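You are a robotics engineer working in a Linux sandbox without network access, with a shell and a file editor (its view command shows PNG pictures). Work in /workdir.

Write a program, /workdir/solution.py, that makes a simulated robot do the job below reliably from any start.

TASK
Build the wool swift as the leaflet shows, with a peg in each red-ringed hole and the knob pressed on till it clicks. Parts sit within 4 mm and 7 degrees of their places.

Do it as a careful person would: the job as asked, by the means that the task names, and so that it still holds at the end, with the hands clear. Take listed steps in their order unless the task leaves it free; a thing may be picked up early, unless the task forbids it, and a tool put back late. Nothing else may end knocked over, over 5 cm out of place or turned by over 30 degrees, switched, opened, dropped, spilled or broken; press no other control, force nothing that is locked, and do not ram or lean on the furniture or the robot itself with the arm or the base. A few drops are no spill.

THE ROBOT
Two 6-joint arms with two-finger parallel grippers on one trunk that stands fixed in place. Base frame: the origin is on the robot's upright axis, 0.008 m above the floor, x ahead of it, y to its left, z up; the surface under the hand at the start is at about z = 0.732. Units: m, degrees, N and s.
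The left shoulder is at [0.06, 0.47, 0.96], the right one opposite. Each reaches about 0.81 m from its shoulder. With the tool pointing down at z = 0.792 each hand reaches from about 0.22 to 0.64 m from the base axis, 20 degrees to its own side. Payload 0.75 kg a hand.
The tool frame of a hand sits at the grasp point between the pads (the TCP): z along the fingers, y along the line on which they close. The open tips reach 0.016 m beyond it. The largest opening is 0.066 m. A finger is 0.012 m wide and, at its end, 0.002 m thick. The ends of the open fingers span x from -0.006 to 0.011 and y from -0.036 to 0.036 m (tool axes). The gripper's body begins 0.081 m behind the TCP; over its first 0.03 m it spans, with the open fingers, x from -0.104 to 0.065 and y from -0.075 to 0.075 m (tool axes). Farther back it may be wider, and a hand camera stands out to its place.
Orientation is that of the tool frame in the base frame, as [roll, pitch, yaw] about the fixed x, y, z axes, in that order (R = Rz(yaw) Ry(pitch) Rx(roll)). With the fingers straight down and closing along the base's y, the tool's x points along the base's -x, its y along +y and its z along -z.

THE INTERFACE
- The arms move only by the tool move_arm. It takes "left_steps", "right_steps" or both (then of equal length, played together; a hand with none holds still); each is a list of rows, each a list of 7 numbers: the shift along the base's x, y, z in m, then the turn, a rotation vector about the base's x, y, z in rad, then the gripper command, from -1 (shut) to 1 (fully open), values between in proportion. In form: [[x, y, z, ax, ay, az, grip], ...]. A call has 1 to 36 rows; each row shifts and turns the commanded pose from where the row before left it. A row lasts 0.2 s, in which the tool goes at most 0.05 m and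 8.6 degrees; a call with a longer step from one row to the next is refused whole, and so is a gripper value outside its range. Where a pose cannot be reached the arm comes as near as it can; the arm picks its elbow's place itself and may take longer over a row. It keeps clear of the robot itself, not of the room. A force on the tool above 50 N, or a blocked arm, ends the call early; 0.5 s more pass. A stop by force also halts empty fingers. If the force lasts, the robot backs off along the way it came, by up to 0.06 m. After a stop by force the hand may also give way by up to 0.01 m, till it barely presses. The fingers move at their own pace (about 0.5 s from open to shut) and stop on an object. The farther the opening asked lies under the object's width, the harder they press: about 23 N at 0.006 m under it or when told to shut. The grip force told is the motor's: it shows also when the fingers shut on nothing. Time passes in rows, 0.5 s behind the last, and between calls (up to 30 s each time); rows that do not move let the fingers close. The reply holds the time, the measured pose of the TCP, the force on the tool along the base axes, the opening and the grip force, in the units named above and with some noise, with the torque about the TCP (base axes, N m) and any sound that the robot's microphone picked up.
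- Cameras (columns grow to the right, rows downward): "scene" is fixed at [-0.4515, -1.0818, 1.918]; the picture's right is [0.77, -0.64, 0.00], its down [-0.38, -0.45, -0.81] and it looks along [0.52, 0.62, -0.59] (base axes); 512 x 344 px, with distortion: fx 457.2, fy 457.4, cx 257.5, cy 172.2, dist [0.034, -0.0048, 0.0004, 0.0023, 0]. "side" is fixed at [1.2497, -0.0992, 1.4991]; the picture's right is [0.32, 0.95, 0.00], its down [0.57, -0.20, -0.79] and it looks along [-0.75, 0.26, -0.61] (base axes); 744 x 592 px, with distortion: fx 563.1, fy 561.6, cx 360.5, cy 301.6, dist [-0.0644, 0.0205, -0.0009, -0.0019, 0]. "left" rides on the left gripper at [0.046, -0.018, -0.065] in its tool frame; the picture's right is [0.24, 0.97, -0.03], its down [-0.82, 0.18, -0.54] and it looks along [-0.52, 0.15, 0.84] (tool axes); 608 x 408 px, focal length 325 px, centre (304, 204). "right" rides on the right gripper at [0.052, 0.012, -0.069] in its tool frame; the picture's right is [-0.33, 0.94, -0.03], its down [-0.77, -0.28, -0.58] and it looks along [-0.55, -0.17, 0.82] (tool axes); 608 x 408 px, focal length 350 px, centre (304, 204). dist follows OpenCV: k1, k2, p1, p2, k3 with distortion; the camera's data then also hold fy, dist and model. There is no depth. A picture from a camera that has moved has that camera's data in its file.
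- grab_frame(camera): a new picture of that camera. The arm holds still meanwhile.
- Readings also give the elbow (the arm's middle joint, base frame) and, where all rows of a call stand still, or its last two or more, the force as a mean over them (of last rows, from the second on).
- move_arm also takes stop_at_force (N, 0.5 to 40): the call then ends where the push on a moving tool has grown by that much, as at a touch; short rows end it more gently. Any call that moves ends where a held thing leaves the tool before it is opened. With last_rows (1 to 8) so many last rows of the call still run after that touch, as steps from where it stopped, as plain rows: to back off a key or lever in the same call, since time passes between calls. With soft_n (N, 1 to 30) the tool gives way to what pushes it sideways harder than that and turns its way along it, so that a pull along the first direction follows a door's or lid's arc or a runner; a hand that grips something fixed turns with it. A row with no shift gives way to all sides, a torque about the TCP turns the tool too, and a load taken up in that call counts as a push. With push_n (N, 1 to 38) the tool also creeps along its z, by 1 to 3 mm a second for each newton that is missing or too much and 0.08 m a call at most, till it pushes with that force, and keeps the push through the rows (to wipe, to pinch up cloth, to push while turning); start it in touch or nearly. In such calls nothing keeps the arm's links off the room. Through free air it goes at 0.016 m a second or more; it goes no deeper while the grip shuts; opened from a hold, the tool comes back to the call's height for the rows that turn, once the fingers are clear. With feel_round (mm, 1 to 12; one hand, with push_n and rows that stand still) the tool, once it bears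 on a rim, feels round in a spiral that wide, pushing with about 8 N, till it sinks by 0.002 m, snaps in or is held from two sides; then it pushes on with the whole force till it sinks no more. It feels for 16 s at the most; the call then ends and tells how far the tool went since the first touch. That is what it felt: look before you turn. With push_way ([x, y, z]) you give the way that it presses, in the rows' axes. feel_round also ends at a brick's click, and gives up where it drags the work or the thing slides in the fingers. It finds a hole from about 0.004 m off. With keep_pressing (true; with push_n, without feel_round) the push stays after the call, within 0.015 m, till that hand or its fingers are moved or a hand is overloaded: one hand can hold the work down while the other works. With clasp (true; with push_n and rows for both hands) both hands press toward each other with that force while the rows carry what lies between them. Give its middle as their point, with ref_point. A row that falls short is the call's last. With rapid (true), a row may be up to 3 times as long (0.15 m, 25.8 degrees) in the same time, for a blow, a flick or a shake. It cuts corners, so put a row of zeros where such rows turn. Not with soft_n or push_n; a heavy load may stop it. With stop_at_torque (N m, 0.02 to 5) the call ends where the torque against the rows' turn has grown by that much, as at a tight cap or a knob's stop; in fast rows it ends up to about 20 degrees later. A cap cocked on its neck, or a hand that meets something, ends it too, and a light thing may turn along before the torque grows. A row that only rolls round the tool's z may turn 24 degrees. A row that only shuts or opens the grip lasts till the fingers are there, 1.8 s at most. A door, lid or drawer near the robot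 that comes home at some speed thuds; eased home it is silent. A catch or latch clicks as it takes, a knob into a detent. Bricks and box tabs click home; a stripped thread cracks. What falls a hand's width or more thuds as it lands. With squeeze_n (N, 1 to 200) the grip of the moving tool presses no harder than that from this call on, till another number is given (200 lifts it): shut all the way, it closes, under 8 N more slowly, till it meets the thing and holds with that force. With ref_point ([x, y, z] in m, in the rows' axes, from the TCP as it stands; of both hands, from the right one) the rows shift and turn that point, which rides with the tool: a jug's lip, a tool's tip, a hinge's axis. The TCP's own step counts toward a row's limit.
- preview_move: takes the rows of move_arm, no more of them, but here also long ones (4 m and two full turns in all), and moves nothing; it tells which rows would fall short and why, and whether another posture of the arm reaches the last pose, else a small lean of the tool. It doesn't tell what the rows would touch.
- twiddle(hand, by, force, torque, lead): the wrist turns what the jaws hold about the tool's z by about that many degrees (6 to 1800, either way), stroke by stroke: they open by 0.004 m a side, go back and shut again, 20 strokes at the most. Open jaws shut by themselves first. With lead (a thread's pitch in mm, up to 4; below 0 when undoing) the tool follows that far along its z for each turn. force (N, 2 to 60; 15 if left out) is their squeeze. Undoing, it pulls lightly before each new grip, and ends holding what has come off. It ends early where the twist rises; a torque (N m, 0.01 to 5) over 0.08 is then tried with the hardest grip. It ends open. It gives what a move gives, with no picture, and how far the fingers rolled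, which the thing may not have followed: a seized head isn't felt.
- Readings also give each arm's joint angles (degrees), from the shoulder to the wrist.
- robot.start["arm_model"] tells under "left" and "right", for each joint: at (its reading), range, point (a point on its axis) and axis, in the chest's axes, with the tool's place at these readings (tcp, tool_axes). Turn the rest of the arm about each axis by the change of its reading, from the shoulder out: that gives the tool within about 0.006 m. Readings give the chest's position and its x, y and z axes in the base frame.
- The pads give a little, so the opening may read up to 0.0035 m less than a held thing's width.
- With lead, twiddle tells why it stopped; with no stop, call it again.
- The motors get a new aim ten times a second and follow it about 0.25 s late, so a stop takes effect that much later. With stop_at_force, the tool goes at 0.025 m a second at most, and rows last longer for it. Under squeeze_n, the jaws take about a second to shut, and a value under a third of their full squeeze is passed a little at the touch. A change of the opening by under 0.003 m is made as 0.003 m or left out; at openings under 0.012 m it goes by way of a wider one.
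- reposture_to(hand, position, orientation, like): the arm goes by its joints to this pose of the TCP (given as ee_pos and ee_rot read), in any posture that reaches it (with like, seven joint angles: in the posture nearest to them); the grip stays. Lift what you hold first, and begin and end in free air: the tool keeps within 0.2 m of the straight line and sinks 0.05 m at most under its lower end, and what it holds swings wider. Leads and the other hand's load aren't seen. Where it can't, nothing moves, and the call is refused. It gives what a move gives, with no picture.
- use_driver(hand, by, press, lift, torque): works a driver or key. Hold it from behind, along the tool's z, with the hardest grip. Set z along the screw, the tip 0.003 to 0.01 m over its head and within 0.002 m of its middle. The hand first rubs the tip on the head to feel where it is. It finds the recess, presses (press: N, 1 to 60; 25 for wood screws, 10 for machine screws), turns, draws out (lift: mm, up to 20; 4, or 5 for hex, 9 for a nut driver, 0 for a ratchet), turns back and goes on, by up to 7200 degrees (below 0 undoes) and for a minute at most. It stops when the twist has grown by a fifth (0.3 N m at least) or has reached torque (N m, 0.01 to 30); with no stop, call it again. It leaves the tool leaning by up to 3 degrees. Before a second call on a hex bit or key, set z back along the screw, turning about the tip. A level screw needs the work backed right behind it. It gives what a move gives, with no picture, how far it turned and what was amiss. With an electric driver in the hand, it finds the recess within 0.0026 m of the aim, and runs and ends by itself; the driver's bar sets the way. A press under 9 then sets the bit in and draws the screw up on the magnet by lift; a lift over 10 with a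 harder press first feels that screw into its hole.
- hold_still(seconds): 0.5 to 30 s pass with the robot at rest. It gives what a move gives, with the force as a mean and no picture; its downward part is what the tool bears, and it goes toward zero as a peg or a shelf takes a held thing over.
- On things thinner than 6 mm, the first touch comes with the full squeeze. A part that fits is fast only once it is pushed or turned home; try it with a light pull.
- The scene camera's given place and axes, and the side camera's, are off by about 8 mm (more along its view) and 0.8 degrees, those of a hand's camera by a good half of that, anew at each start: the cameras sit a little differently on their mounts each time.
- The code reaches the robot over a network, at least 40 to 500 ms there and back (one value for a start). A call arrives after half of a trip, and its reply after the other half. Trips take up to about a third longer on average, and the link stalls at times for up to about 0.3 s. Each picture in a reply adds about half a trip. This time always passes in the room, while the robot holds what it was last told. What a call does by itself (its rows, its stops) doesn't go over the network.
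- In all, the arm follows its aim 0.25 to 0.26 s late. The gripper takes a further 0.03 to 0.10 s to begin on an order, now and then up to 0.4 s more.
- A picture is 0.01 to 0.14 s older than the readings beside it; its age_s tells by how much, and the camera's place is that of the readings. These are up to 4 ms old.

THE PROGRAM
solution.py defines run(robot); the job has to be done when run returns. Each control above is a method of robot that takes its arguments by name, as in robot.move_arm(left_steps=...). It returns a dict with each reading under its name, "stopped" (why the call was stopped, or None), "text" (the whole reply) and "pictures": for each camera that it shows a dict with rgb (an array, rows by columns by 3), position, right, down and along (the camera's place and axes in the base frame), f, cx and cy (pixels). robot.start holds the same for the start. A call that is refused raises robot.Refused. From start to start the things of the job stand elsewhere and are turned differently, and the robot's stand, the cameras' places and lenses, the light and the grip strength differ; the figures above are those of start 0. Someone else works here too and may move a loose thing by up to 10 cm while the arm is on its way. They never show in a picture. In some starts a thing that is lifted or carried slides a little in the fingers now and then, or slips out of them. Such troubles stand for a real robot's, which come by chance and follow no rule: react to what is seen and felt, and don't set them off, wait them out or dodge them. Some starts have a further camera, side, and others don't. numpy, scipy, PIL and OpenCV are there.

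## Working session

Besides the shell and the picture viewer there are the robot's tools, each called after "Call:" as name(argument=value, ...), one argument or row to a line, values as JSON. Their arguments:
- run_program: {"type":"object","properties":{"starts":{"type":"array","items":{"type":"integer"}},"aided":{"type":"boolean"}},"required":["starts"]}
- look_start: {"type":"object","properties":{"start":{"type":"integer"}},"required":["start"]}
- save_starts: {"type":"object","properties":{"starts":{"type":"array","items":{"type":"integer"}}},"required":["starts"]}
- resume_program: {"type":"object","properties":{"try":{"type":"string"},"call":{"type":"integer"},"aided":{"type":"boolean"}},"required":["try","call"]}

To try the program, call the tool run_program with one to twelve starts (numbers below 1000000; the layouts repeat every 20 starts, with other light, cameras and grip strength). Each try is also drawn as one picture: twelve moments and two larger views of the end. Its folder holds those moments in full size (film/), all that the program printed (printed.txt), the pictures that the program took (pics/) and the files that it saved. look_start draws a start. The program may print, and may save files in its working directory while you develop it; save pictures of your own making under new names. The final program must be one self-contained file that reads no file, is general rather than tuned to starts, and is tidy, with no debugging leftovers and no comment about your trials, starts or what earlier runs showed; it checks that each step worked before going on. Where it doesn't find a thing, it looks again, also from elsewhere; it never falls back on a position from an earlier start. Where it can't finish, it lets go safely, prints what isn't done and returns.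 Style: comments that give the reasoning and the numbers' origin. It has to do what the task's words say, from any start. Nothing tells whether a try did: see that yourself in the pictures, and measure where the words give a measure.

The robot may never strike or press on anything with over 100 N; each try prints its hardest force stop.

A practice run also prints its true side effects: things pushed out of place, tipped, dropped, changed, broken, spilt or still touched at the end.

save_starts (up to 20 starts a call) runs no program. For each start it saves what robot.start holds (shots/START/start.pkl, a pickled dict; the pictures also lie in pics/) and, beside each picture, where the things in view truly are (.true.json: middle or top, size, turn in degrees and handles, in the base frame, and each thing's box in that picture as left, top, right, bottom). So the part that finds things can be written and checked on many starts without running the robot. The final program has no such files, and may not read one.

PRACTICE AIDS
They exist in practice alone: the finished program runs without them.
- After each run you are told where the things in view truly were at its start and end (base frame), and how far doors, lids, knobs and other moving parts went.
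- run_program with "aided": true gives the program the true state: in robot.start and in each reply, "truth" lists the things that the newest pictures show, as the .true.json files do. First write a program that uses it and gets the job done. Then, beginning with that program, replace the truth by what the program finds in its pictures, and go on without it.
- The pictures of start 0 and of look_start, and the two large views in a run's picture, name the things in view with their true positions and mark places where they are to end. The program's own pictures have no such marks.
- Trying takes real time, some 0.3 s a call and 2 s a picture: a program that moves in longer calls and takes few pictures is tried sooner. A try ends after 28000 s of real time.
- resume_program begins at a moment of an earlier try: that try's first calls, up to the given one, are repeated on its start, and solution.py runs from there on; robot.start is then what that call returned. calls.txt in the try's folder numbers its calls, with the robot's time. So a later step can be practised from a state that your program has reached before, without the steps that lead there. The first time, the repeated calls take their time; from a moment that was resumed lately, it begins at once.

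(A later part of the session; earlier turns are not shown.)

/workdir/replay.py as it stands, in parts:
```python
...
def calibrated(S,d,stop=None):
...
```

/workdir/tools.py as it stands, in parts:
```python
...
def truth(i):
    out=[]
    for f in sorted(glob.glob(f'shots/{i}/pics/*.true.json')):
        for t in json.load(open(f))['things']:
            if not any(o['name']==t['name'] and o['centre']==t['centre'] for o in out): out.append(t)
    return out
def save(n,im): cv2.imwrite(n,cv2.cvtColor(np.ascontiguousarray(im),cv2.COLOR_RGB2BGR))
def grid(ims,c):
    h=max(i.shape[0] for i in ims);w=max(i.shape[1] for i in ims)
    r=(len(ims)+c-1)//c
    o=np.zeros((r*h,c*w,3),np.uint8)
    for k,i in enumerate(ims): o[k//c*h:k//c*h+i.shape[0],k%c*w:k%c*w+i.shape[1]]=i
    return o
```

View /workdir/v/a.png

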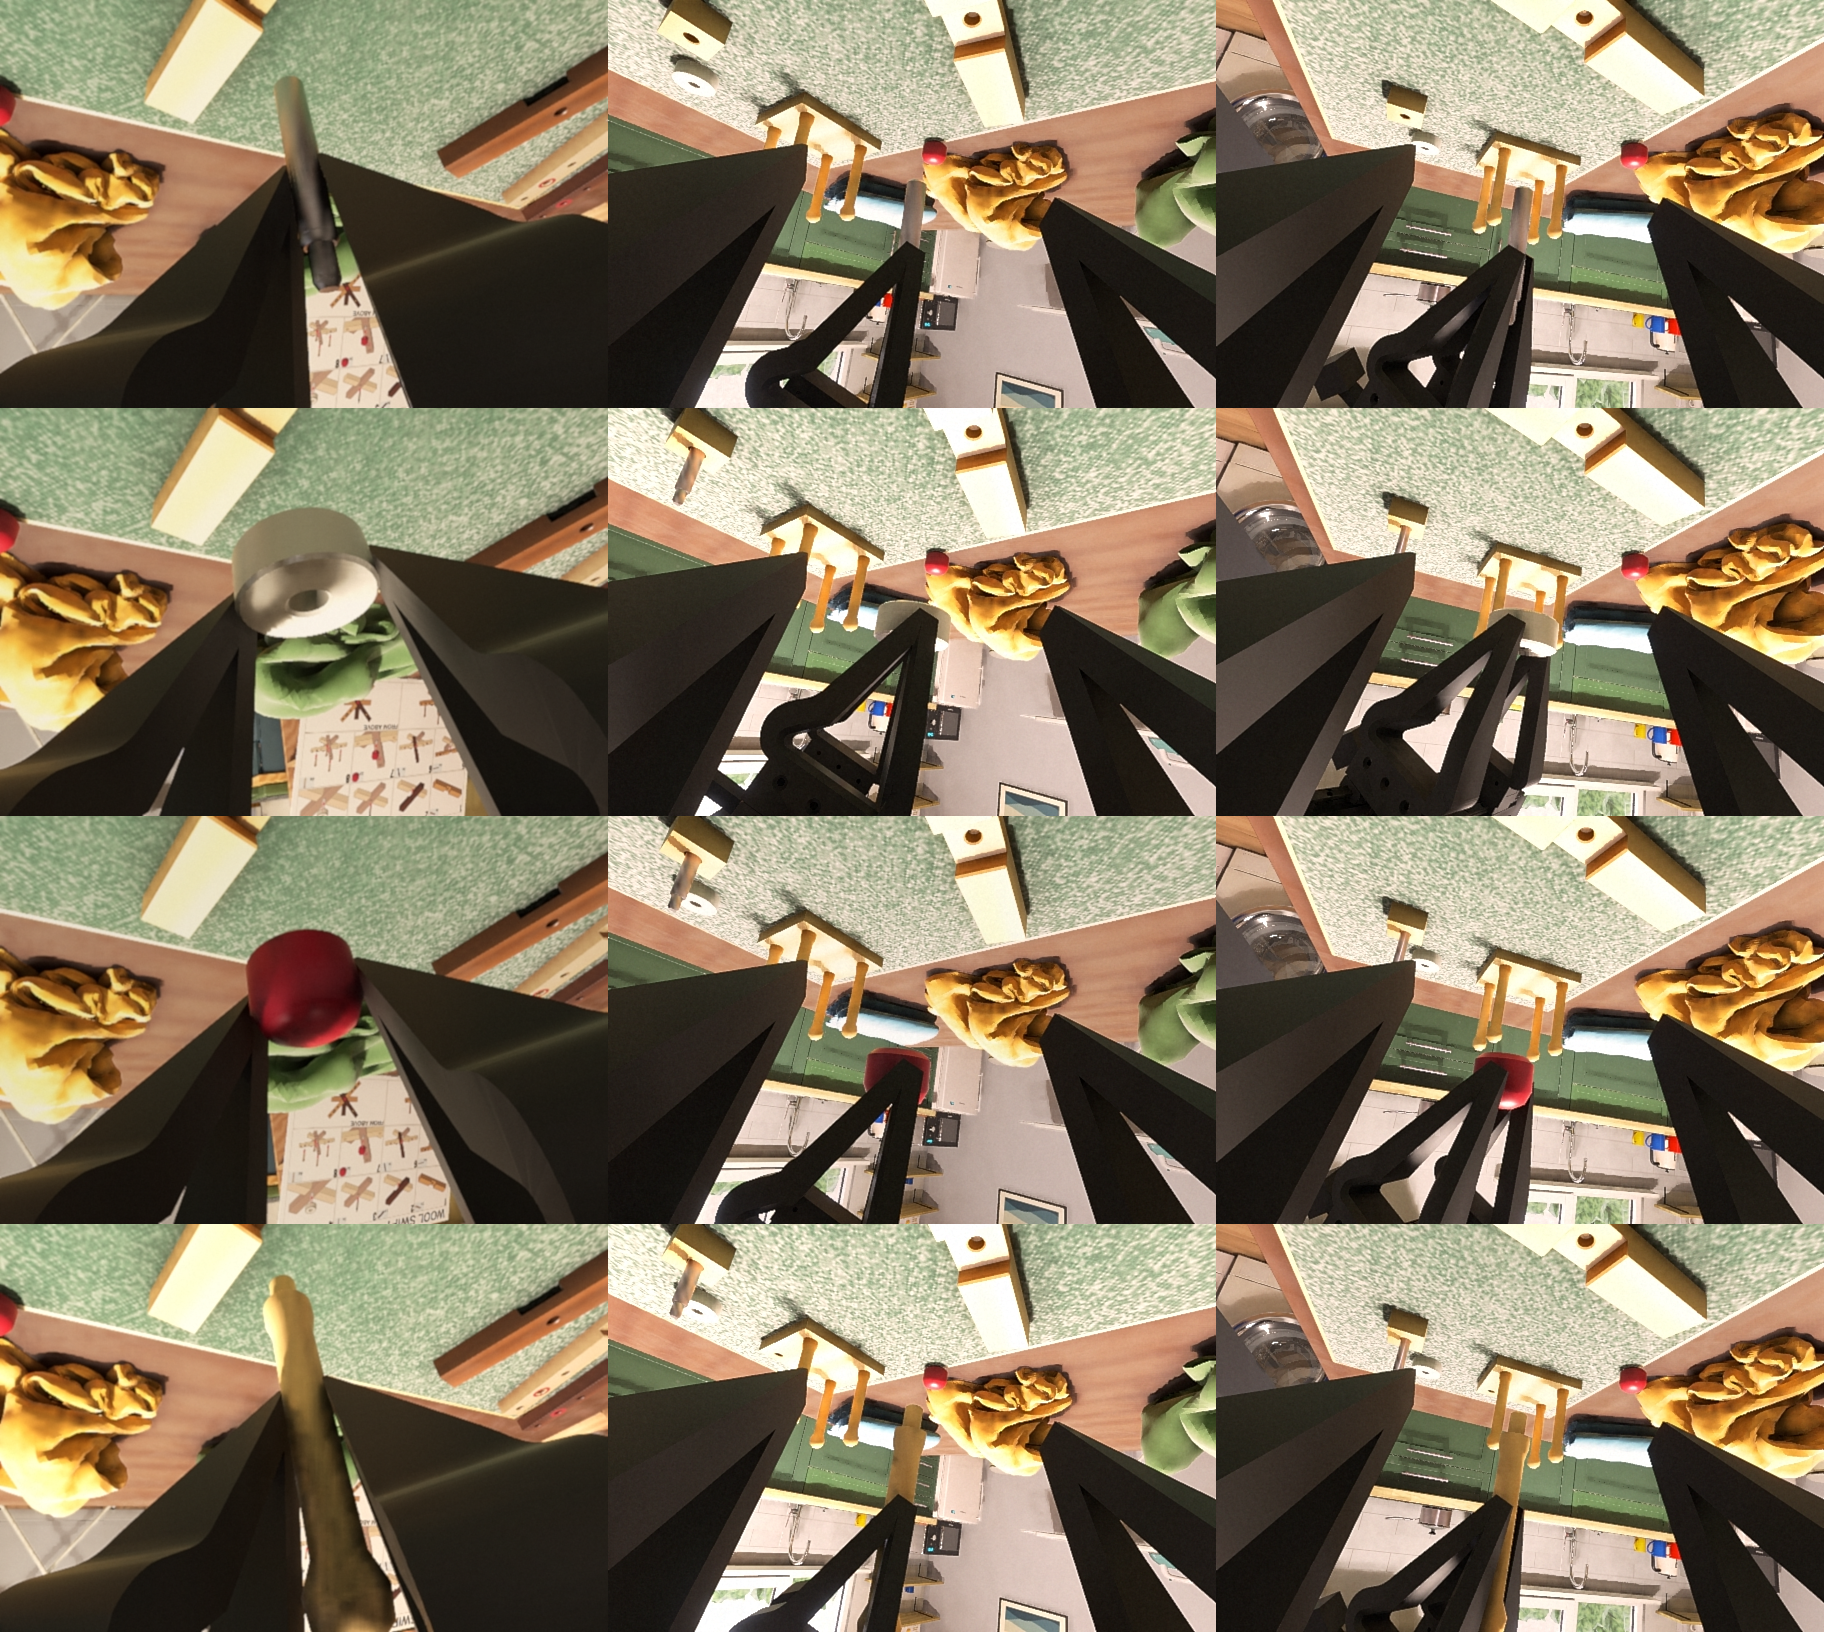

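```bash
cd /workdir && ls && cat src/00_head.py src/20_arm.py
```

```text
an1.py
an2.py
build.py
dev_rec.py
exp1.py
exp2.py
fing.pkl
kin.py
o1
o2
pics
replay.py
runs
sfm.py
shots
sol.py
solution.py
src
start0
t1.py
t2.py
t3.py
t4.py
t5.py
t6.py
t7.py
tools.py
v
"""Builds the wool swift: foot, cross foot, spindle, bush, light arm, dark arm, knob, four pegs.

The readings of the arms are degrees off and the holes leave about a millimetre, so the program first
calibrates both arms and hand cameras on the grain of the board's felt. It then finds the parts by fitting
their shapes to the edges in the pictures. Each part is looked at again before it is gripped, in the fingers
over its seat, and after it is let go; a step that did not work is done again from wherever the part lies.

Units are metres and radians; poses are 4 x 4 matrices in the base frame.
"""
import itertools

import cv2
import numpy as np
from scipy.spatial import ConvexHull
from scipy.spatial.transform import Rotation

MM = 0.001
DEG = np.pi / 180
UP = np.array([0.0, 0.0, 1.0])


class Setback(Exception):
    """A step went wrong in a way that a fresh look and another try may mend."""


# ---------------------------------------------------------------- geometry

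def rot(vector):
    """Rotation matrix of a rotation vector."""
    return cv2.Rodrigues(np.asarray(vector, float))[0]


def rotvec(matrix):
    return Rotation.from_matrix(matrix).as_rotvec()


def rot_x(angle):
    return rot([angle, 0, 0])


def rot_y(angle):
    return rot([0, angle, 0])


def rot_z(angle):
    return rot([0, 0, angle])


def pose(position=(0, 0, 0), axes=None):
    result = np.eye(4)
    result[:3, 3] = position
    if axes is not None:
        result[:3, :3] = axes
    return result


def inverse(frame):
    return pose(-frame[:3, 3] @ frame[:3, :3], frame[:3, :3].T)


def apply(frame, points):
    return np.asarray(points) @ frame[:3, :3].T + frame[:3, 3]


def shifted(frame, shift):
    return pose(frame[:3, 3] + shift, frame[:3, :3])


def moved(frame, twist):
    """The frame shifted along and turned about its own axes."""
    return frame @ pose(twist[:3], rot(twist[3:6]))


def twist_between(start, end):
    """The twist for which moved(start, twist) is end."""
    step = inverse(start) @ end
    return np.r_[step[:3, 3], rotvec(step[:3, :3])]


def norm(vectors):
    return np.sqrt(np.sum(np.square(vectors), axis=-1))


def unit(vectors):
    return vectors / np.maximum(norm(vectors), 1e-12)[..., None]


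def bearing(vector):
    return np.arctan2(vector[1], vector[0])


def wrap(angle, period=2 * np.pi):
    return (angle + period / 2) % period - period / 2


def tilt_of(frame):
    return np.arccos(np.clip(frame[2, 2], -1, 1))


def blur(image, sigma):
    return cv2.GaussianBlur(image, (0, 0), sigma)


def vertex_offset(before, peak, after):
    """Where a parabola through three equally spaced values has its top, from the middle one."""
    return 0.5 * (before - after) / np.minimum(before + after - 2 * peak, -1e-9)


# ---------------------------------------------------------------- the arms

# Link lengths and joint ranges as robot.start["arm_model"] gives them; its third joint is a dummy.
JOINTS = [0, 1, 3, 4, 5, 6]
UPPER_ARM = np.array([0.05955, 0.0, 0.3])
FOREARM = 0.3
WRIST_TO_TCP = 0.1997
JOINT_RANGE = np.array([[-175, -104, 2, -175, -105, -175], [175, 70, 178, 175, 126, 175]]) * DEG
FINGERS_DOWN = np.diag([-1.0, 1.0, -1.0])
FULL_OPENING = 0.066
MAX_ROWS = 36


class Arm:
    """One arm: its kinematics, its calibration, and moves that make up for sag and friction."""

    def __init__(self, robot, name):
        self.robot, self.name = robot, name
        self.side = 1 if name == "left" else -1
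        self.shoulder = np.array([0.06, 0.47 * self.side, 0.96])
        self.zero_error = np.zeros(6)    # true minus read joint angles
        self.mount_error = np.zeros(6)   # twist from the told to the true place of the camera
        self.trim = np.zeros(6)          # what the command needs beyond the model of sag and friction
        self.heading = np.zeros(6)       # which way each joint was last driven
        self.opening = FULL_OPENING
        self.held = None                 # the part in the fingers,
        self.hold = None                 # and its pose in the tool frame
        self.read(robot.start)
        self.mount = inverse(self.read_pose) @ told_camera_pose(robot.start["pictures"][name])
        self.aim = self.joints.copy()
        self.command = self.forward(self.joints + self.lead(self.joints))

    def read(self, reply):
        self.reply = reply
        axes = Rotation.from_euler("xyz", reply[self.name + "_ee_rot"], degrees=True).as_matrix()
        self.read_pose = pose(reply[self.name + "_ee_pos"], axes)
        # The pose is read ten times finer than the joint angles.
        joints = self.solve(self.read_pose)
        self.joints = np.array(reply[self.name + "_joint angles"])[JOINTS] * DEG if joints is None else joints
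        self.gap = reply[self.name + "_finger_gap"]

    def links(self, joints):
        """Elbow, wrist and tool pose for these joint angles. The left arm's rolling joints are mirrored."""
        swing, shoulder, elbow, roll, pitch, spin = joints
        upper = rot_z(-self.side * swing) @ rot_y(shoulder)
        fore = upper @ rot_y(elbow)
        axes = fore @ rot_z(-self.side * roll) @ rot_y(pitch) @ rot_z(-self.side * spin)
        elbow_at = self.shoulder + upper @ UPPER_ARM
        wrist_at = elbow_at + fore[:, 2] * FOREARM
        return elbow_at, wrist_at, pose(wrist_at + axes[:, 2] * WRIST_TO_TCP, axes)

    def forward(self, joints):
        return self.links(joints)[2]

    def solve(self, tool):
        """Joint angles for a tool pose (elbow up, wrist bent down), or None if it is out of reach."""
        wrist = tool[:3, 3] - tool[:3, 2] * WRIST_TO_TCP - self.shoulder
        distance, upper = norm(wrist), norm(UPPER_ARM)
        if not 0.1 < distance < upper + FOREARM:
            return None
        crank = np.arctan2(UPPER_ARM[0], UPPER_ARM[2])
        bend = np.arccos((distance ** 2 - upper ** 2 - FOREARM ** 2) / (2 * upper * FOREARM))
        shoulder = (np.arctan2(norm(wrist[:2]), wrist[2]) - crank
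                    - np.arctan2(FOREARM * np.sin(bend), upper + FOREARM * np.cos(bend)))
        swing = bearing(wrist)
        rest = (rot_z(swing) @ rot_y(shoulder + bend + crank)).T @ tool[:3, :3]
        roll, spin = np.arctan2(rest[1, 2], rest[0, 2]), np.arctan2(rest[2, 1], -rest[2, 0])
        return np.array([-self.side * swing, shoulder, bend + crank, -self.side * roll, tilt_of(rest),
                         -self.side * spin])

    @property
    def tool(self):
        """The true pose of the tool."""
        return self.forward(self.joints + self.zero_error)

    @property
    def camera(self):
        """The true pose of the camera in the tool frame."""
        return moved(self.mount, self.mount_error)

    def lead(self, joints):
        """How far the command has to lie beyond the joint angles that the arm is to come to rest at.

        Measured on this robot: gravity pulls shoulder, elbow and wrist below their command, and friction leaves
        a dead band on either side, which at the shoulder grows with the reach (2.3 degrees wide at 0.55 m).
        """
        reach = norm(self.forward(joints)[:2, 3] - self.shoulder[:2])
        band = np.clip(3.0 * (reach - 0.22), 0.2, 1.1)
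        sag = np.array([0, 0.2 - band, -0.42, 0, -0.35, 0])
        return (sag + self.heading * np.array([0.08, band, 0.3, 0.1, 0.15, 0.1])) * DEG

    def row_to(self, joints):
        """The rows that take the command to where the joints read these angles."""
        step = joints - self.aim
        self.heading = np.clip(self.heading + step / (0.12 * DEG), -1, 1)
        self.aim = joints
        target = self.forward(joints + self.lead(joints) + self.trim)
        twist = np.r_[target[:3, 3] - self.command[:3, 3], rotvec(target[:3, :3] @ self.command[:3, :3].T)]
        self.command = target
        count = int(max(norm(twist[:3]) / 0.048, norm(twist[3:]) / (8.3 * DEG))) + 1
        return [twist / count] * count

    def play(self, rows, **options):
        grip = 2 * self.opening / FULL_OPENING - 1
        for first in range(0, len(rows), MAX_ROWS):
            steps = [[*map(float, row), float(grip)] for row in rows[first:first + MAX_ROWS]]
            self.read(self.robot.move_arm(**{self.name + "_steps": steps}, **options))
            if self.reply["stopped"]:
                self.restart()
                raise Setback(f"the {self.name} arm was stopped: {self.reply['stopped']}")

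    def restart(self):
        """After a stop the robot goes on from where the arm stands."""
        self.aim, self.command = self.joints.copy(), self.read_pose.copy()
        self.trim, self.heading = np.zeros(6), np.zeros(6)

    def follow(self, tools):
        """Goes through these true tool poses, one to a row."""
        rows = []
        for tool in tools:
            rows += self.row_to(self.solve(tool) - self.zero_error)
        self.play(rows + [np.zeros(6)])

    def glide(self, goal, step=0.02):
        """Goes straight to a true tool pose, by about this step a row."""
        start = self.forward(self.aim + self.zero_error)
        twist = twist_between(start, goal)
        count = int(max(norm(twist[:3]) / step, norm(twist[3:]) / (6 * DEG))) + 1
        self.follow([moved(start, twist * (k + 1) / count) for k in range(count)])

    def swing(self, goal, step=0.035):
        """The poses on the way to a true tool pose when all joints turn evenly, easing in and out."""
        start, end = self.aim + self.zero_error, self.solve(goal)
        way = [self.forward(start + (end - start) * k / 8) for k in range(9)]
        twists = np.array([twist_between(a, b) for a, b in zip(way, way[1:])])
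        count = int(8 * max(norm(twists[:, :3]).max() / step, norm(twists[:, 3:]).max() / (6.5 * DEG))) + 2
        share = np.arange(1, count + 1) / count
        share -= 0.25 * np.sin(2 * np.pi * share) / (2 * np.pi)
        return [self.forward(start + (end - start) * k) for k in share]

    def miss(self, goal, point):
        """From where a point of the tool frame is to where it would be with the tool at the goal."""
        return apply(goal, point) - apply(self.tool, point)

    def nudge(self, goal, point):
        """One correcting move that brings a point of the tool frame to where the goal pose has it.

        The joints stick and slip by about a millimetre, the wrist's by half a degree, so not all six coordinates
        can be met. What counts is the point's place in plan; its height and the tool's turn count less.
        """
        joints = self.joints + self.zero_error

        def error(tool):
            return np.r_[apply(goal, point) - apply(tool, point), rotvec(goal[:3, :3] @ tool[:3, :3].T)]

        now = error(self.tool)
        slope = np.array([now - error(self.forward(joints + d)) for d in 1e-4 * np.eye(6)]).T / 1e-4
        weight = 1 / np.array([0.3 * MM, 0.3 * MM, 0.8 * MM, 0.7 * DEG, 0.7 * DEG, 0.7 * DEG])
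        slope, now = slope * weight[:, None], now * weight
        change = np.linalg.solve(slope.T @ slope + np.eye(6) / DEG ** 2, slope.T @ now)
        # What the last move left undone is partly chance and partly a lasting error: learn half of it.
        self.trim += 0.5 * np.clip(self.aim - self.joints, -DEG, DEG)
        self.aim = self.joints.copy()
        self.play(self.row_to(self.joints + change))

    def settle(self, goal, point=(0, 0, 0), within=0.8 * MM, height_within=1.5 * MM, tries=10):
        """Nudges the tool till the point is at its place; tells whether it got there."""
        for _ in range(tries):
            miss = self.miss(goal, point)
            if norm(miss[:2]) < within and abs(miss[2]) < height_within:
                return True
            self.nudge(goal, point)
        return False

    def set_opening(self, opening, **options):
        """Moves the fingers alone; they may take 0.5 s to begin and as long again to get there."""
        self.opening = float(np.clip(opening, 0, FULL_OPENING))
        self.play([np.zeros(6)] * 4, **options)
```

```bash
cd /workdir && cat src/30_view.py src/35_calib.py build.py dev_rec.py replay.py tools.py exp1.py exp2.py
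```

```text
# ---------------------------------------------------------------- pictures

def told_camera_pose(picture):
    axes = np.array([picture["right"], picture["down"], picture["along"]]).T
    return pose(picture["position"], Rotation.from_matrix(axes).as_matrix())


class View:
    """A picture of a hand camera with the pose that it was taken from."""

    def __init__(self, arm):
        picture = arm.robot.grab_frame(camera=arm.name)["pictures"][arm.name]
        self.arm = arm
        self.rgb = np.ascontiguousarray(picture["rgb"], np.uint8)
        self.focal = picture["f"]
        self.centre = np.array([picture["cx"], picture["cy"]]) - 0.5   # counted from the first pixel's middle
        self.size = np.array(self.rgb.shape[1::-1])
        # The camera's told place and the tool's reading have noise of their own, so take their mean.
        told = told_camera_pose(picture) @ inverse(arm.mount)
        self.joints = arm.solve(moved(arm.read_pose, twist_between(arm.read_pose, told) / 2))
        self.screens = []   # the solids of the robot that may hide things, each with its pose
        self.place()

    def place(self):
        self.pose = self.arm.forward(self.joints + self.arm.zero_error) @ self.arm.camera
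        self.eye = self.pose[:3, 3]

    def project(self, points):
        local = (points - self.eye) @ self.pose[:3, :3]
        return local[..., :2] / np.maximum(local[..., 2:], 1e-4) * self.focal + self.centre

    def rays(self, pixels):
        flat = (pixels - self.centre) / self.focal
        return np.concatenate([flat, np.ones_like(flat[..., :1])], -1) @ self.pose[:3, :3].T

    def on_level(self, pixels, height):
        rays = self.rays(pixels)
        return self.eye + rays * (height - self.eye[2]) / rays[..., 2:]

    def frames(self, pixels, margin=2):
        return np.all((pixels > margin) & (pixels < self.size - 1 - margin), axis=-1)

    def felt(self):
        """1 where the picture is green like the felt, whose sheen leaves only a faint tint."""
        red, green, blue = cv2.split(blur(self.rgb.astype(np.float32), 2.5))
        return ((green > 1.02 * red) & (green > 1.02 * blue) & (green > 45)).astype(np.float32)


def sample(image, pixels, method=cv2.INTER_LINEAR):
    """The image at a two-dimensional array of pixel places; 0 outside it."""
    pixels = np.clip(pixels, -9, 9999).astype(np.float32)
    return cv2.remap(image, pixels, None, method)


def level_grid(low, high, step, height):
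    """Points of a level plane, x along the rows and y along the columns."""
    x, y = np.meshgrid(np.arange(low[0], high[0], step), np.arange(low[1], high[1], step), indexing="ij")
    return np.stack([x, y, np.full_like(x, height)], -1)


# ---------------------------------------------------------------- calibration on the felt

WORKSPACE = np.array([[0.10, -0.66], [0.86, 0.76]])   # what the hands reach, and half an arm of the swift more
PATCH = 16                                            # half a side of a matched patch of felt, mm


def grain_map(view, grid):
    """The felt's grain (2 to 6 mm) as seen from above, at unit contrast, and how much of each patch is felt."""
    pixels = view.project(grid)
    mask = sample(cv2.erode(view.felt(), np.ones((7, 7))), pixels, cv2.INTER_NEAREST)
    mask *= norm(grid - view.eye) < 0.5   # farther off, a pixel is coarser than the grain
    grey = sample(view.rgb.astype(np.float32).mean(2), pixels, cv2.INTER_CUBIC) * mask

    def local_mean(image, sigma):
        return blur(image, sigma) / (blur(mask, sigma) + 1e-3)

    grain = (local_mean(grey, 0.8) - local_mean(grey, 3)) * mask
    grain /= np.sqrt(local_mean(grain ** 2, 8) + 0.1)
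    return grain, cv2.blur(mask, (2 * PATCH + 1,) * 2)


def match_felt(views, height, reach):
    """Pixels of the same spots of felt in pairs of views, sought up to reach mm from where they are expected."""
    grid = level_grid(*WORKSPACE, MM, height)
    rim = PATCH + reach
    cells = np.mgrid[rim:grid.shape[0] - rim:20, rim:grid.shape[1] - rim:20].reshape(2, -1)
    spots = grid[cells[0], cells[1]]
    grains, usable = [], []
    for view in views:
        grain, cover = grain_map(view, grid)
        grains.append(grain)
        usable.append(cover[cells[0], cells[1]] > 0.85)
    sights = [unit(spots - view.eye) for view in views]
    matches = []
    for a, b in itertools.combinations(range(len(views)), 2):
        # The grain is a sheen on the nap and looks alike only from within about 35 degrees.
        shared = np.flatnonzero(usable[a] & usable[b] & (np.sum(sights[a] * sights[b], 1) > np.cos(35 * DEG)))
        found = []
        for k in shared[::len(shared) // 30 + 1]:
            x, y = cells[:, k]
            patch = grains[a][x - PATCH:x + PATCH + 1, y - PATCH:y + PATCH + 1]
            area = grains[b][x - rim:x + rim + 1, y - rim:y + rim + 1]
            score = cv2.matchTemplate(area, patch, cv2.TM_CCORR) / patch.size
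            i, j = np.unravel_index(score.argmax(), score.shape)
            if score[i, j] > 0.45 and 0 < min(i, j) and max(i, j) < 2 * reach:   # chance gives about 0.3
                shift = [i + vertex_offset(*score[i - 1:i + 2, j]), j + vertex_offset(*score[i, j - 1:j + 2]), reach]
                found.append([spots[k], spots[k] + (np.array(shift) - reach) * MM])
        if len(found) >= 3:
            here, there = np.transpose(found, (1, 0, 2))
            agree = norm(there - here - np.median(there - here, 0)) < 8 * MM
            if agree.sum() >= max(3, len(found) / 2):
                matches.append((views[a], views[b], views[a].project(here[agree]), views[b].project(there[agree])))
    return matches


def calibrate(arms, views, height):
    """Finds the joints' zero errors, the cameras' mounts and the felt's height that make all views agree.

    Returns the height, and how uncertain it leaves the place of either tool over the middle of the table.
    """
    # Spreads from the robot's description: degrees at the wrist, less at the big joints, a few millimetres and
    # half a degree at the camera's mount, a centimetre in the height of the stand.
    arm_spread = np.r_[np.array([1, 0.6, 0.6, 2.5, 2.5, 2.5]) * DEG, [4 * MM] * 3, [0.35 * DEG] * 3]
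    spread = np.r_[arm_spread, arm_spread, 15 * MM]
    state = np.r_[arms[0].zero_error, arms[0].mount_error, arms[1].zero_error, arms[1].mount_error, 0] / spread

    def adopt(values):
        values = values * spread
        for arm, own in zip(arms, values[:24].reshape(2, 12)):
            arm.zero_error, arm.mount_error = own[:6], own[6:]
        for view in views:
            view.place()
        return height + values[24]

    def pixel_errors(values):
        level = adopt(values)
        return np.concatenate([b.project(a.on_level(in_a, level)) - in_b for a, b, in_a, in_b in matches])

    def tools_apart(values):
        level = adopt(values)
        left, right = [arm.forward(arm.solve(pose([0.35, 0, height], FINGERS_DOWN)) + arm.zero_error)[:3, 3]
                       for arm in arms]
        return np.r_[left - right, left[2] - level]

    def slopes(function):
        now = function(state)
        return now, np.stack([function(state + d) - now for d in 1e-3 * np.eye(25)], -1) / 1e-3

    for reach in (45, 45, 25, 5):
        matches = match_felt(views, adopt(state), reach)
        if not matches:
            return height, np.inf
        # The matches of a pair share the noise of its two readings, so many count little more than a few.
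        share = np.concatenate([np.full(len(m[2]), min(1, 6 / len(m[2]))) for m in matches])
        for tolerance in (reach, reach / 3, reach / 8, 1.0, 0.6):
            errors, slope = slopes(pixel_errors)
            weight = np.repeat(share / (1 + (norm(errors) / tolerance) ** 2) ** 2, 2) / max(0.4, tolerance / 4) ** 2
            slope = slope.reshape(-1, 25)
            information = slope.T @ (slope * weight[:, None]) + np.eye(25)
            state = state - np.linalg.solve(information, slope.T @ (weight * errors.ravel()) + state)
        trace("calibration", reach, len(matches), sum(m[0].arm is not m[1].arm for m in matches), len(errors), np.percentile(norm(errors), [50, 90]))
    _, slope = slopes(tools_apart)
    doubt = np.sqrt(np.diag(slope @ np.linalg.solve(information, slope.T)).max())
    return adopt(state), doubt


import glob,sys,re
src=''.join(open(f).read() for f in sorted(glob.glob('src/*.py')))
if sys.argv[1:]==['final']:
    src=''.join(l for l in src.splitlines(True) if not l.lstrip().startswith('trace('))
    open('solution.py','w').write(src.rstrip()+'\n')
else:
    dev=src+''.join(open(f).read() for f in sys.argv[1:])+open('dev_rec.py').read()
    open('solution.py','w').write(dev); open('sol.py','w').write(dev)

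# ---- development recorder
import pickle as _pickle, time as _time, traceback as _tb
np.set_printoptions(suppress=True, linewidth=200, precision=2)
_LOG=[]
def trace(*a): print(f"[{len(_LOG)}]",*[(round(float(x),3) if isinstance(x,(float,np.floating)) else x) for x in a],file=_OUT,flush=True)
import sys as _sys
_OUT=_sys.stdout
class _Rec:
    def __init__(s,r): s.r=r; s.start=r.start; s.Refused=r.Refused
    def __getattr__(s,n):
        f=getattr(s.r,n)
        def g(**k):
            r=f(**k); c=dict(r)
            c['pictures']={a:{**p,'rgb':cv2.imencode('.png',np.asarray(p['rgb']))[1]} for a,p in r.get('pictures',{}).items()}
            _LOG.append((n,k,c))
            extra=[l for l in r['text'].split('\n') if not l.startswith(('t:','left_','right_','chest','left joints','right joints','taken'))]
            if extra or r.get('stopped'): trace('REPLY',n,r.get('stopped'),extra)
            return r
        return g
_run=run
def run(robot):
    global _OUT
    _OUT=open('trace.txt','w'); t=_time.time()
    try: _run(_Rec(robot))
    except Exception: trace(_tb.format_exc()); print(_tb.format_exc()[-600:])
    finally:
        trace('real time',_time.time()-t,'cpu',_time.process_time()); _pickle.dump((robot.start,_LOG),open('log.pkl','wb'))
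import pickle,glob,cv2,numpy as np
class End(BaseException): pass
class Replay:
    class Refused(Exception): pass
    def __init__(s,d,stop=None):
        s.start,s.log=pickle.load(open(glob.glob(f'runs/{d}/log.pkl')[0],'rb')); s.i=0; s.stop=stop or len(s.log)
    def __getattr__(s,n):
        if n.startswith('__'): raise AttributeError(n)
        def g(**k):
            if s.i>=s.stop: raise End()
            m,_,r=s.log[s.i]
            if m!=n: print('replay diverged at',s.i,m,n); raise End()
            s.i+=1; r=dict(r); r['pictures']={a:{**p,'rgb':cv2.imdecode(p['rgb'],1)} for a,p in r['pictures'].items()}
            return r
        return g
def views_of(S,d,stop=None):
    """all views of a run, without running its logic"""
    R=Replay(d,stop); arms={h:S.Arm(R,h) for h in('left','right')}; V=[]
    while R.i<R.stop:
        n,k,r=R.log[R.i]
        if n=='grab_frame' and k['camera'] in arms:
            v=S.View(arms[k['camera']]); v.call=R.i; v.state={h:(a.joints.copy(),a.gap) for h,a in arms.items()}; v.truth=r.get('truth'); V.append(v)
        else:
            R.i+=1
            if 'left_ee_pos' in r:
                for a in arms.values(): a.read(r)
    return list(arms.values()),V
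def calibrated(S,d,stop=None):
    import os
    arms,V=views_of(S,d,stop); f=glob.glob(f'runs/{d}')[0]+'/cal.pkl'
    if not os.path.exists(f):
        z,_=S.calibrate(arms,V[:28],0.75); pickle.dump((z,[(a.zero_error,a.mount_error) for a in arms]),open(f,'wb'))
    z,c=pickle.load(open(f,'rb'))
    for a,x in zip(arms,c): a.zero_error,a.mount_error=x
    for v in V: v.place()
    return arms,V,z
import pickle,json,glob,cv2,numpy as np
def load(i): return pickle.load(open(f'shots/{i}/start.pkl','rb'))
def truth(i):
    out=[]
    for f in sorted(glob.glob(f'shots/{i}/pics/*.true.json')):
        for t in json.load(open(f))['things']:
            if not any(o['name']==t['name'] and o['centre']==t['centre'] for o in out): out.append(t)
    return out
def save(n,im): cv2.imwrite(n,cv2.cvtColor(np.ascontiguousarray(im),cv2.COLOR_RGB2BGR))
def grid(ims,c):
    h=max(i.shape[0] for i in ims);w=max(i.shape[1] for i in ims)
    r=(len(ims)+c-1)//c
    o=np.zeros((r*h,c*w,3),np.uint8)
    for k,i in enumerate(ims): o[k//c*h:k//c*h+i.shape[0],k%c*w:k%c*w+i.shape[1]]=i
    return o
SURVEY = [  # x, y (to the arm's own side), height, lean outward, lean sideways, spin
    (0.33, 0.30, 0.30, -20, 0, 0), (0.24, 0.33, 0.22, -15, 10, 60), (0.42, 0.35, 0.26, -25, -10, 80), (0.50, 0.33, 0.22, -15, 0, 10),
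    (0.52, 0.28, 0.26, 5, 10, -70), (0.40, 0.24, 0.20, -15, -12, -50), (0.27, 0.16, 0.24, -15, 0, 30),
    (0.42, 0.12, 0.27, 0, 12, 70), (0.33, 0.03, 0.22, -5, 0, 10), (0.38, -0.03, 0.17, 25, 0, 45), (0.44, 0.02, 0.19, 25, -10, -40), (0.46, 0.06, 0.18, 20, 5, 110),
    (0.36, 0.02, 0.17, 10, 10, -85), (0.45, 0.05, 0.18, 30, 0, 0)]
def survey_pose(arm, x, y, h, lean, side, spin):
    p = np.array([x, y*arm.side, 0.75+h]); az = bearing(p-arm.shoulder)
    return pose(p, rot_z(az)@rot_y(-lean*DEG)@rot_x(arm.side*side*DEG)@rot_z(arm.side*spin*DEG)@FINGERS_DOWN)
def run(robot):
    arms=[Arm(robot,'left'),Arm(robot,'right')]; views=[]
    for a in arms: a.follow(a.swing(survey_pose(a,*SURVEY[0])))
    for a in arms:
        for s in SURVEY:
            g=survey_pose(a,*s); a.follow(a.swing(g)); views.append(View(a)); trace(a.miss(g,(0,0,0))*1000)
        for k in range(3):
            g=survey_pose(a,0.36+0.04*k,0.0,0.19,15+10*k,0,0); pt=np.array([0.03,0,0.04])
            a.follow(a.swing(shifted(g,UP*.03))); a.glide(g,0.008)
            e=[a.miss(g,pt)]
            for i in range(7): a.nudge(g,pt); e.append(a.miss(g,pt))
            for i in range(7): g=shifted(g,-UP*.0025); a.nudge(g,pt); e.append(a.miss(g,pt))
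            e=np.array(e)*1000; trace('lat',norm(e[:,:2]).round(1),'z',e[:,2].round(1),a.trim/DEG)
        a.follow(a.swing(survey_pose(a,*SURVEY[0])))
SURVEY = [  # x, y (to the arm's own side), height, lean outward, lean sideways, spin
    (0.33, 0.30, 0.30, -20, 0, 0), (0.24, 0.33, 0.22, -15, 10, 60), (0.42, 0.35, 0.26, -25, -10, 80), (0.50, 0.33, 0.22, -15, 0, 10),
    (0.52, 0.28, 0.26, 5, 10, -70), (0.40, 0.24, 0.20, -15, -12, -50), (0.27, 0.16, 0.24, -15, 0, 30),
    (0.42, 0.12, 0.27, 0, 12, 70), (0.33, 0.03, 0.22, -5, 0, 10), (0.38, -0.03, 0.17, 25, 0, 45), (0.44, 0.02, 0.19, 25, -10, -40), (0.46, 0.06, 0.18, 20, 5, 110),
    (0.36, 0.02, 0.17, 10, 10, -85), (0.45, 0.05, 0.18, 30, 0, 0)]
def survey_pose(arm, x, y, h, lean, side, spin):
    p = np.array([x, y*arm.side, 0.75+h]); az = bearing(p-arm.shoulder)
    return pose(p, rot_z(az)@rot_y(-lean*DEG)@rot_x(arm.side*side*DEG)@rot_z(arm.side*spin*DEG)@FINGERS_DOWN)
def run(robot):
    arms=[Arm(robot,'left'),Arm(robot,'right')]; views=[]; L,R=arms
    for a in arms: a.follow(a.swing(survey_pose(a,*SURVEY[0])))
    for a in arms:
        for s in SURVEY:
            a.follow(a.swing(survey_pose(a,*s))); views.append(View(a))
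        a.follow(a.swing(survey_pose(a,*SURVEY[0])))
    z,_=calibrate(arms,views,0.75)
    T=robot.grab_frame(camera='scene')['truth']
    dz=z-[t for t in T if t['name']=='swift foot'][0]['foot_top_z'][0]
    def tp(a,p,lean,az=None): return pose(p,rot_z(bearing(p-a.shoulder) if az is None else az)@rot_y(-lean*DEG)@FINGERS_DOWN)
    for name,h,op in (('steel spindle',0.048,.03),('nylon bush',0.021,.055),('red knob',0.021,.05),('skein peg',0.06,.03)):
        t=min([t for t in T if t['name']==name],key=lambda t:norm(np.array(t['centre'])-R.shoulder))
        p=np.array([*t['centre'][:2],t['foot_top_z'][0]+dz+h]); g=tp(R,p,25)
        R.opening=op; R.follow(R.swing(shifted(g,UP*.15))); R.glide(shifted(g,UP*.01),.015); R.settle(g); View(R)
        R.set_opening(0); trace(name,R.gap,R.reply['right_finger_force']); View(R)
        R.glide(shifted(g,UP*.03),.006); R.glide(shifted(g,UP*.15)); View(R)
        c=np.array([0.4,-0.05,0.92]); R.follow(R.swing(tp(R,c,25))); View(R); trace(R.gap)
        for lean,az,dist in ((42,-45,.15),(42,-75,.16)):
            o=tp(L,c,lean,az*DEG); cam=o@L.camera; d=cam[:3,:3]@unit(np.array([0,0.1,1]))
            o=shifted(o,c-UP*.025-d*dist-cam[:3,3]); L.follow(L.swing(o)); View(L)
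        L.follow(L.swing(survey_pose(L,*SURVEY[0])))
        R.follow(R.swing(shifted(g,UP*.15))); R.glide(shifted(g,UP*.028),.015); R.settle(shifted(g,UP*.025))
        for k in range(8): R.nudge(shifted(g,UP*(.021-.003*k)),(0,0,0))
        trace(R.miss(g,(0,0,0))*1000); R.set_opening(op); R.glide(shifted(g,UP*.15))
```

```bash
cd /workdir && export OMP_NUM_THREADS=1 && ls runs runs/006_start0 && cat > m1.py <<'E'
import sol as S, numpy as np, cv2
from replay import *
from tools import *
arms,V,z=calibrated(S,'006_start0')
print(z,len(V))
for t in truth(0): print({k:v for k,v in t.items() if k!='box'})
save('v/a.png',grid([v.rgb for v in V[28:34]],2))
E
python m1.py
```

```text
runs:
002_start0
003_start0
003_start1
003_start12
003_start2
004_start3
005_start23
005_start25
005_start29
005_start36
005_start37
005_start38
006_start0

runs/006_start0:
cal.pkl
calls.txt
film
film.png
log.pkl
pics
printed.txt
solution.py
trace.txt
0.7414061684555253 52
{'name': 'swift foot', 'centre': [0.421, -0.043, 0.753], 'size': [0.211, 0.034, 0.023], 'yaw': -8.0, 'tilt': 0, 'foot_top_z': [0.741, 0.764]}
{'name': 'cross foot', 'centre': [0.384, 0.237, 0.753], 'size': [0.211, 0.034, 0.023], 'yaw': 170.0, 'tilt': 0, 'foot_top_z': [0.741, 0.764]}
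{'name': 'steel spindle', 'centre': [0.339, -0.23, 0.774], 'size': [0.01, 0.01, 0.066], 'yaw': 174.0, 'tilt': 0, 'foot_top_z': [0.741, 0.807]}
{'name': 'nylon bush', 'centre': [0.373, -0.31, 0.749], 'size': [0.036, 0.036, 0.015], 'yaw': -36.0, 'tilt': 0, 'foot_top_z': [0.741, 0.756]}
{'name': 'swift arm', 'centre': [0.35, 0.335, 0.751], 'size': [0.321, 0.029, 0.019], 'yaw': -161.0, 'tilt': 0, 'foot_top_z': [0.741, 0.76]}
{'name': 'swift arm', 'centre': [0.366, 0.427, 0.751], 'size': [0.321, 0.029, 0.019], 'yaw': -162.0, 'tilt': 0, 'foot_top_z': [0.741, 0.76]}
{'name': 'skein peg', 'centre': [0.456, -0.244, 0.794], 'size': [0.018, 0.018, 0.104], 'yaw': -178.0, 'tilt': 0, 'foot_top_z': [0.742, 0.847]}
{'name': 'skein peg', 'centre': [0.532, -0.237, 0.794], 'size': [0.018, 0.018, 0.104], 'yaw': 43.0, 'tilt': 0, 'foot_top_z': [0.742, 0.847]}
{'name': 'skein peg', 'centre': [0.462, -0.31, 0.794], 'size': [0.018, 0.018, 0.104], 'yaw': -59.0, 'tilt': 0, 'foot_top_z': [0.742, 0.847]}
{'name': 'skein peg', 'centre': [0.538, -0.304, 0.794], 'size': [0.018, 0.018, 0.104], 'yaw': 146.0, 'tilt': 0, 'foot_top_z': [0.742, 0.847]}
{'name': 'red knob', 'centre': [0.577, -0.16, 0.753], 'size': [0.029, 0.029, 0.024], 'yaw': 172.0, 'tilt': 0, 'foot_top_z': [0.741, 0.765]}
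{'name': 'green work board', 'centre': [0.389, 0.02, 0.747], 'size': [0.843, 0.345, 0.031], 'yaw': -85.0, 'tilt': 0, 'foot_top_z': [0.732, 0.762]}
{'name': 'folded blue top', 'centre': [0.753, -0.386, 0.769], 'corners': [[0.761, -0.254, 0.772], [0.63, -0.351, 0.78], [0.714, -0.511, 0.78], [0.885, -0.415, 0.781]], 'top_z': 0.782}
{'name': 'yellow long-sleeved top', 'centre': [0.7, -0.129, 0.761], 'corners': [[0.635, -0.039, 0.735], [0.621, -0.203, 0.741], [0.771, -0.215, 0.739], [0.789, -0.076, 0.783]], 'top_z': 0.831, 'own_corners': [[0.673, -0.212, 0.733], [0.618, -0.075, 0.735], [0.686, -0.034, 0.742], [0.72, -0.124, 0.735]], 'lies_open': 0.17, 'neck': [0.737, -0.098, 0.756]}
{'name': 'folded blue top', 'centre': [0.753, -0.395, 0.744], 'corners': [[0.766, -0.264, 0.749], [0.631, -0.355, 0.755], [0.708, -0.517, 0.754], [0.882, -0.429, 0.756]], 'top_z': 0.757}
```

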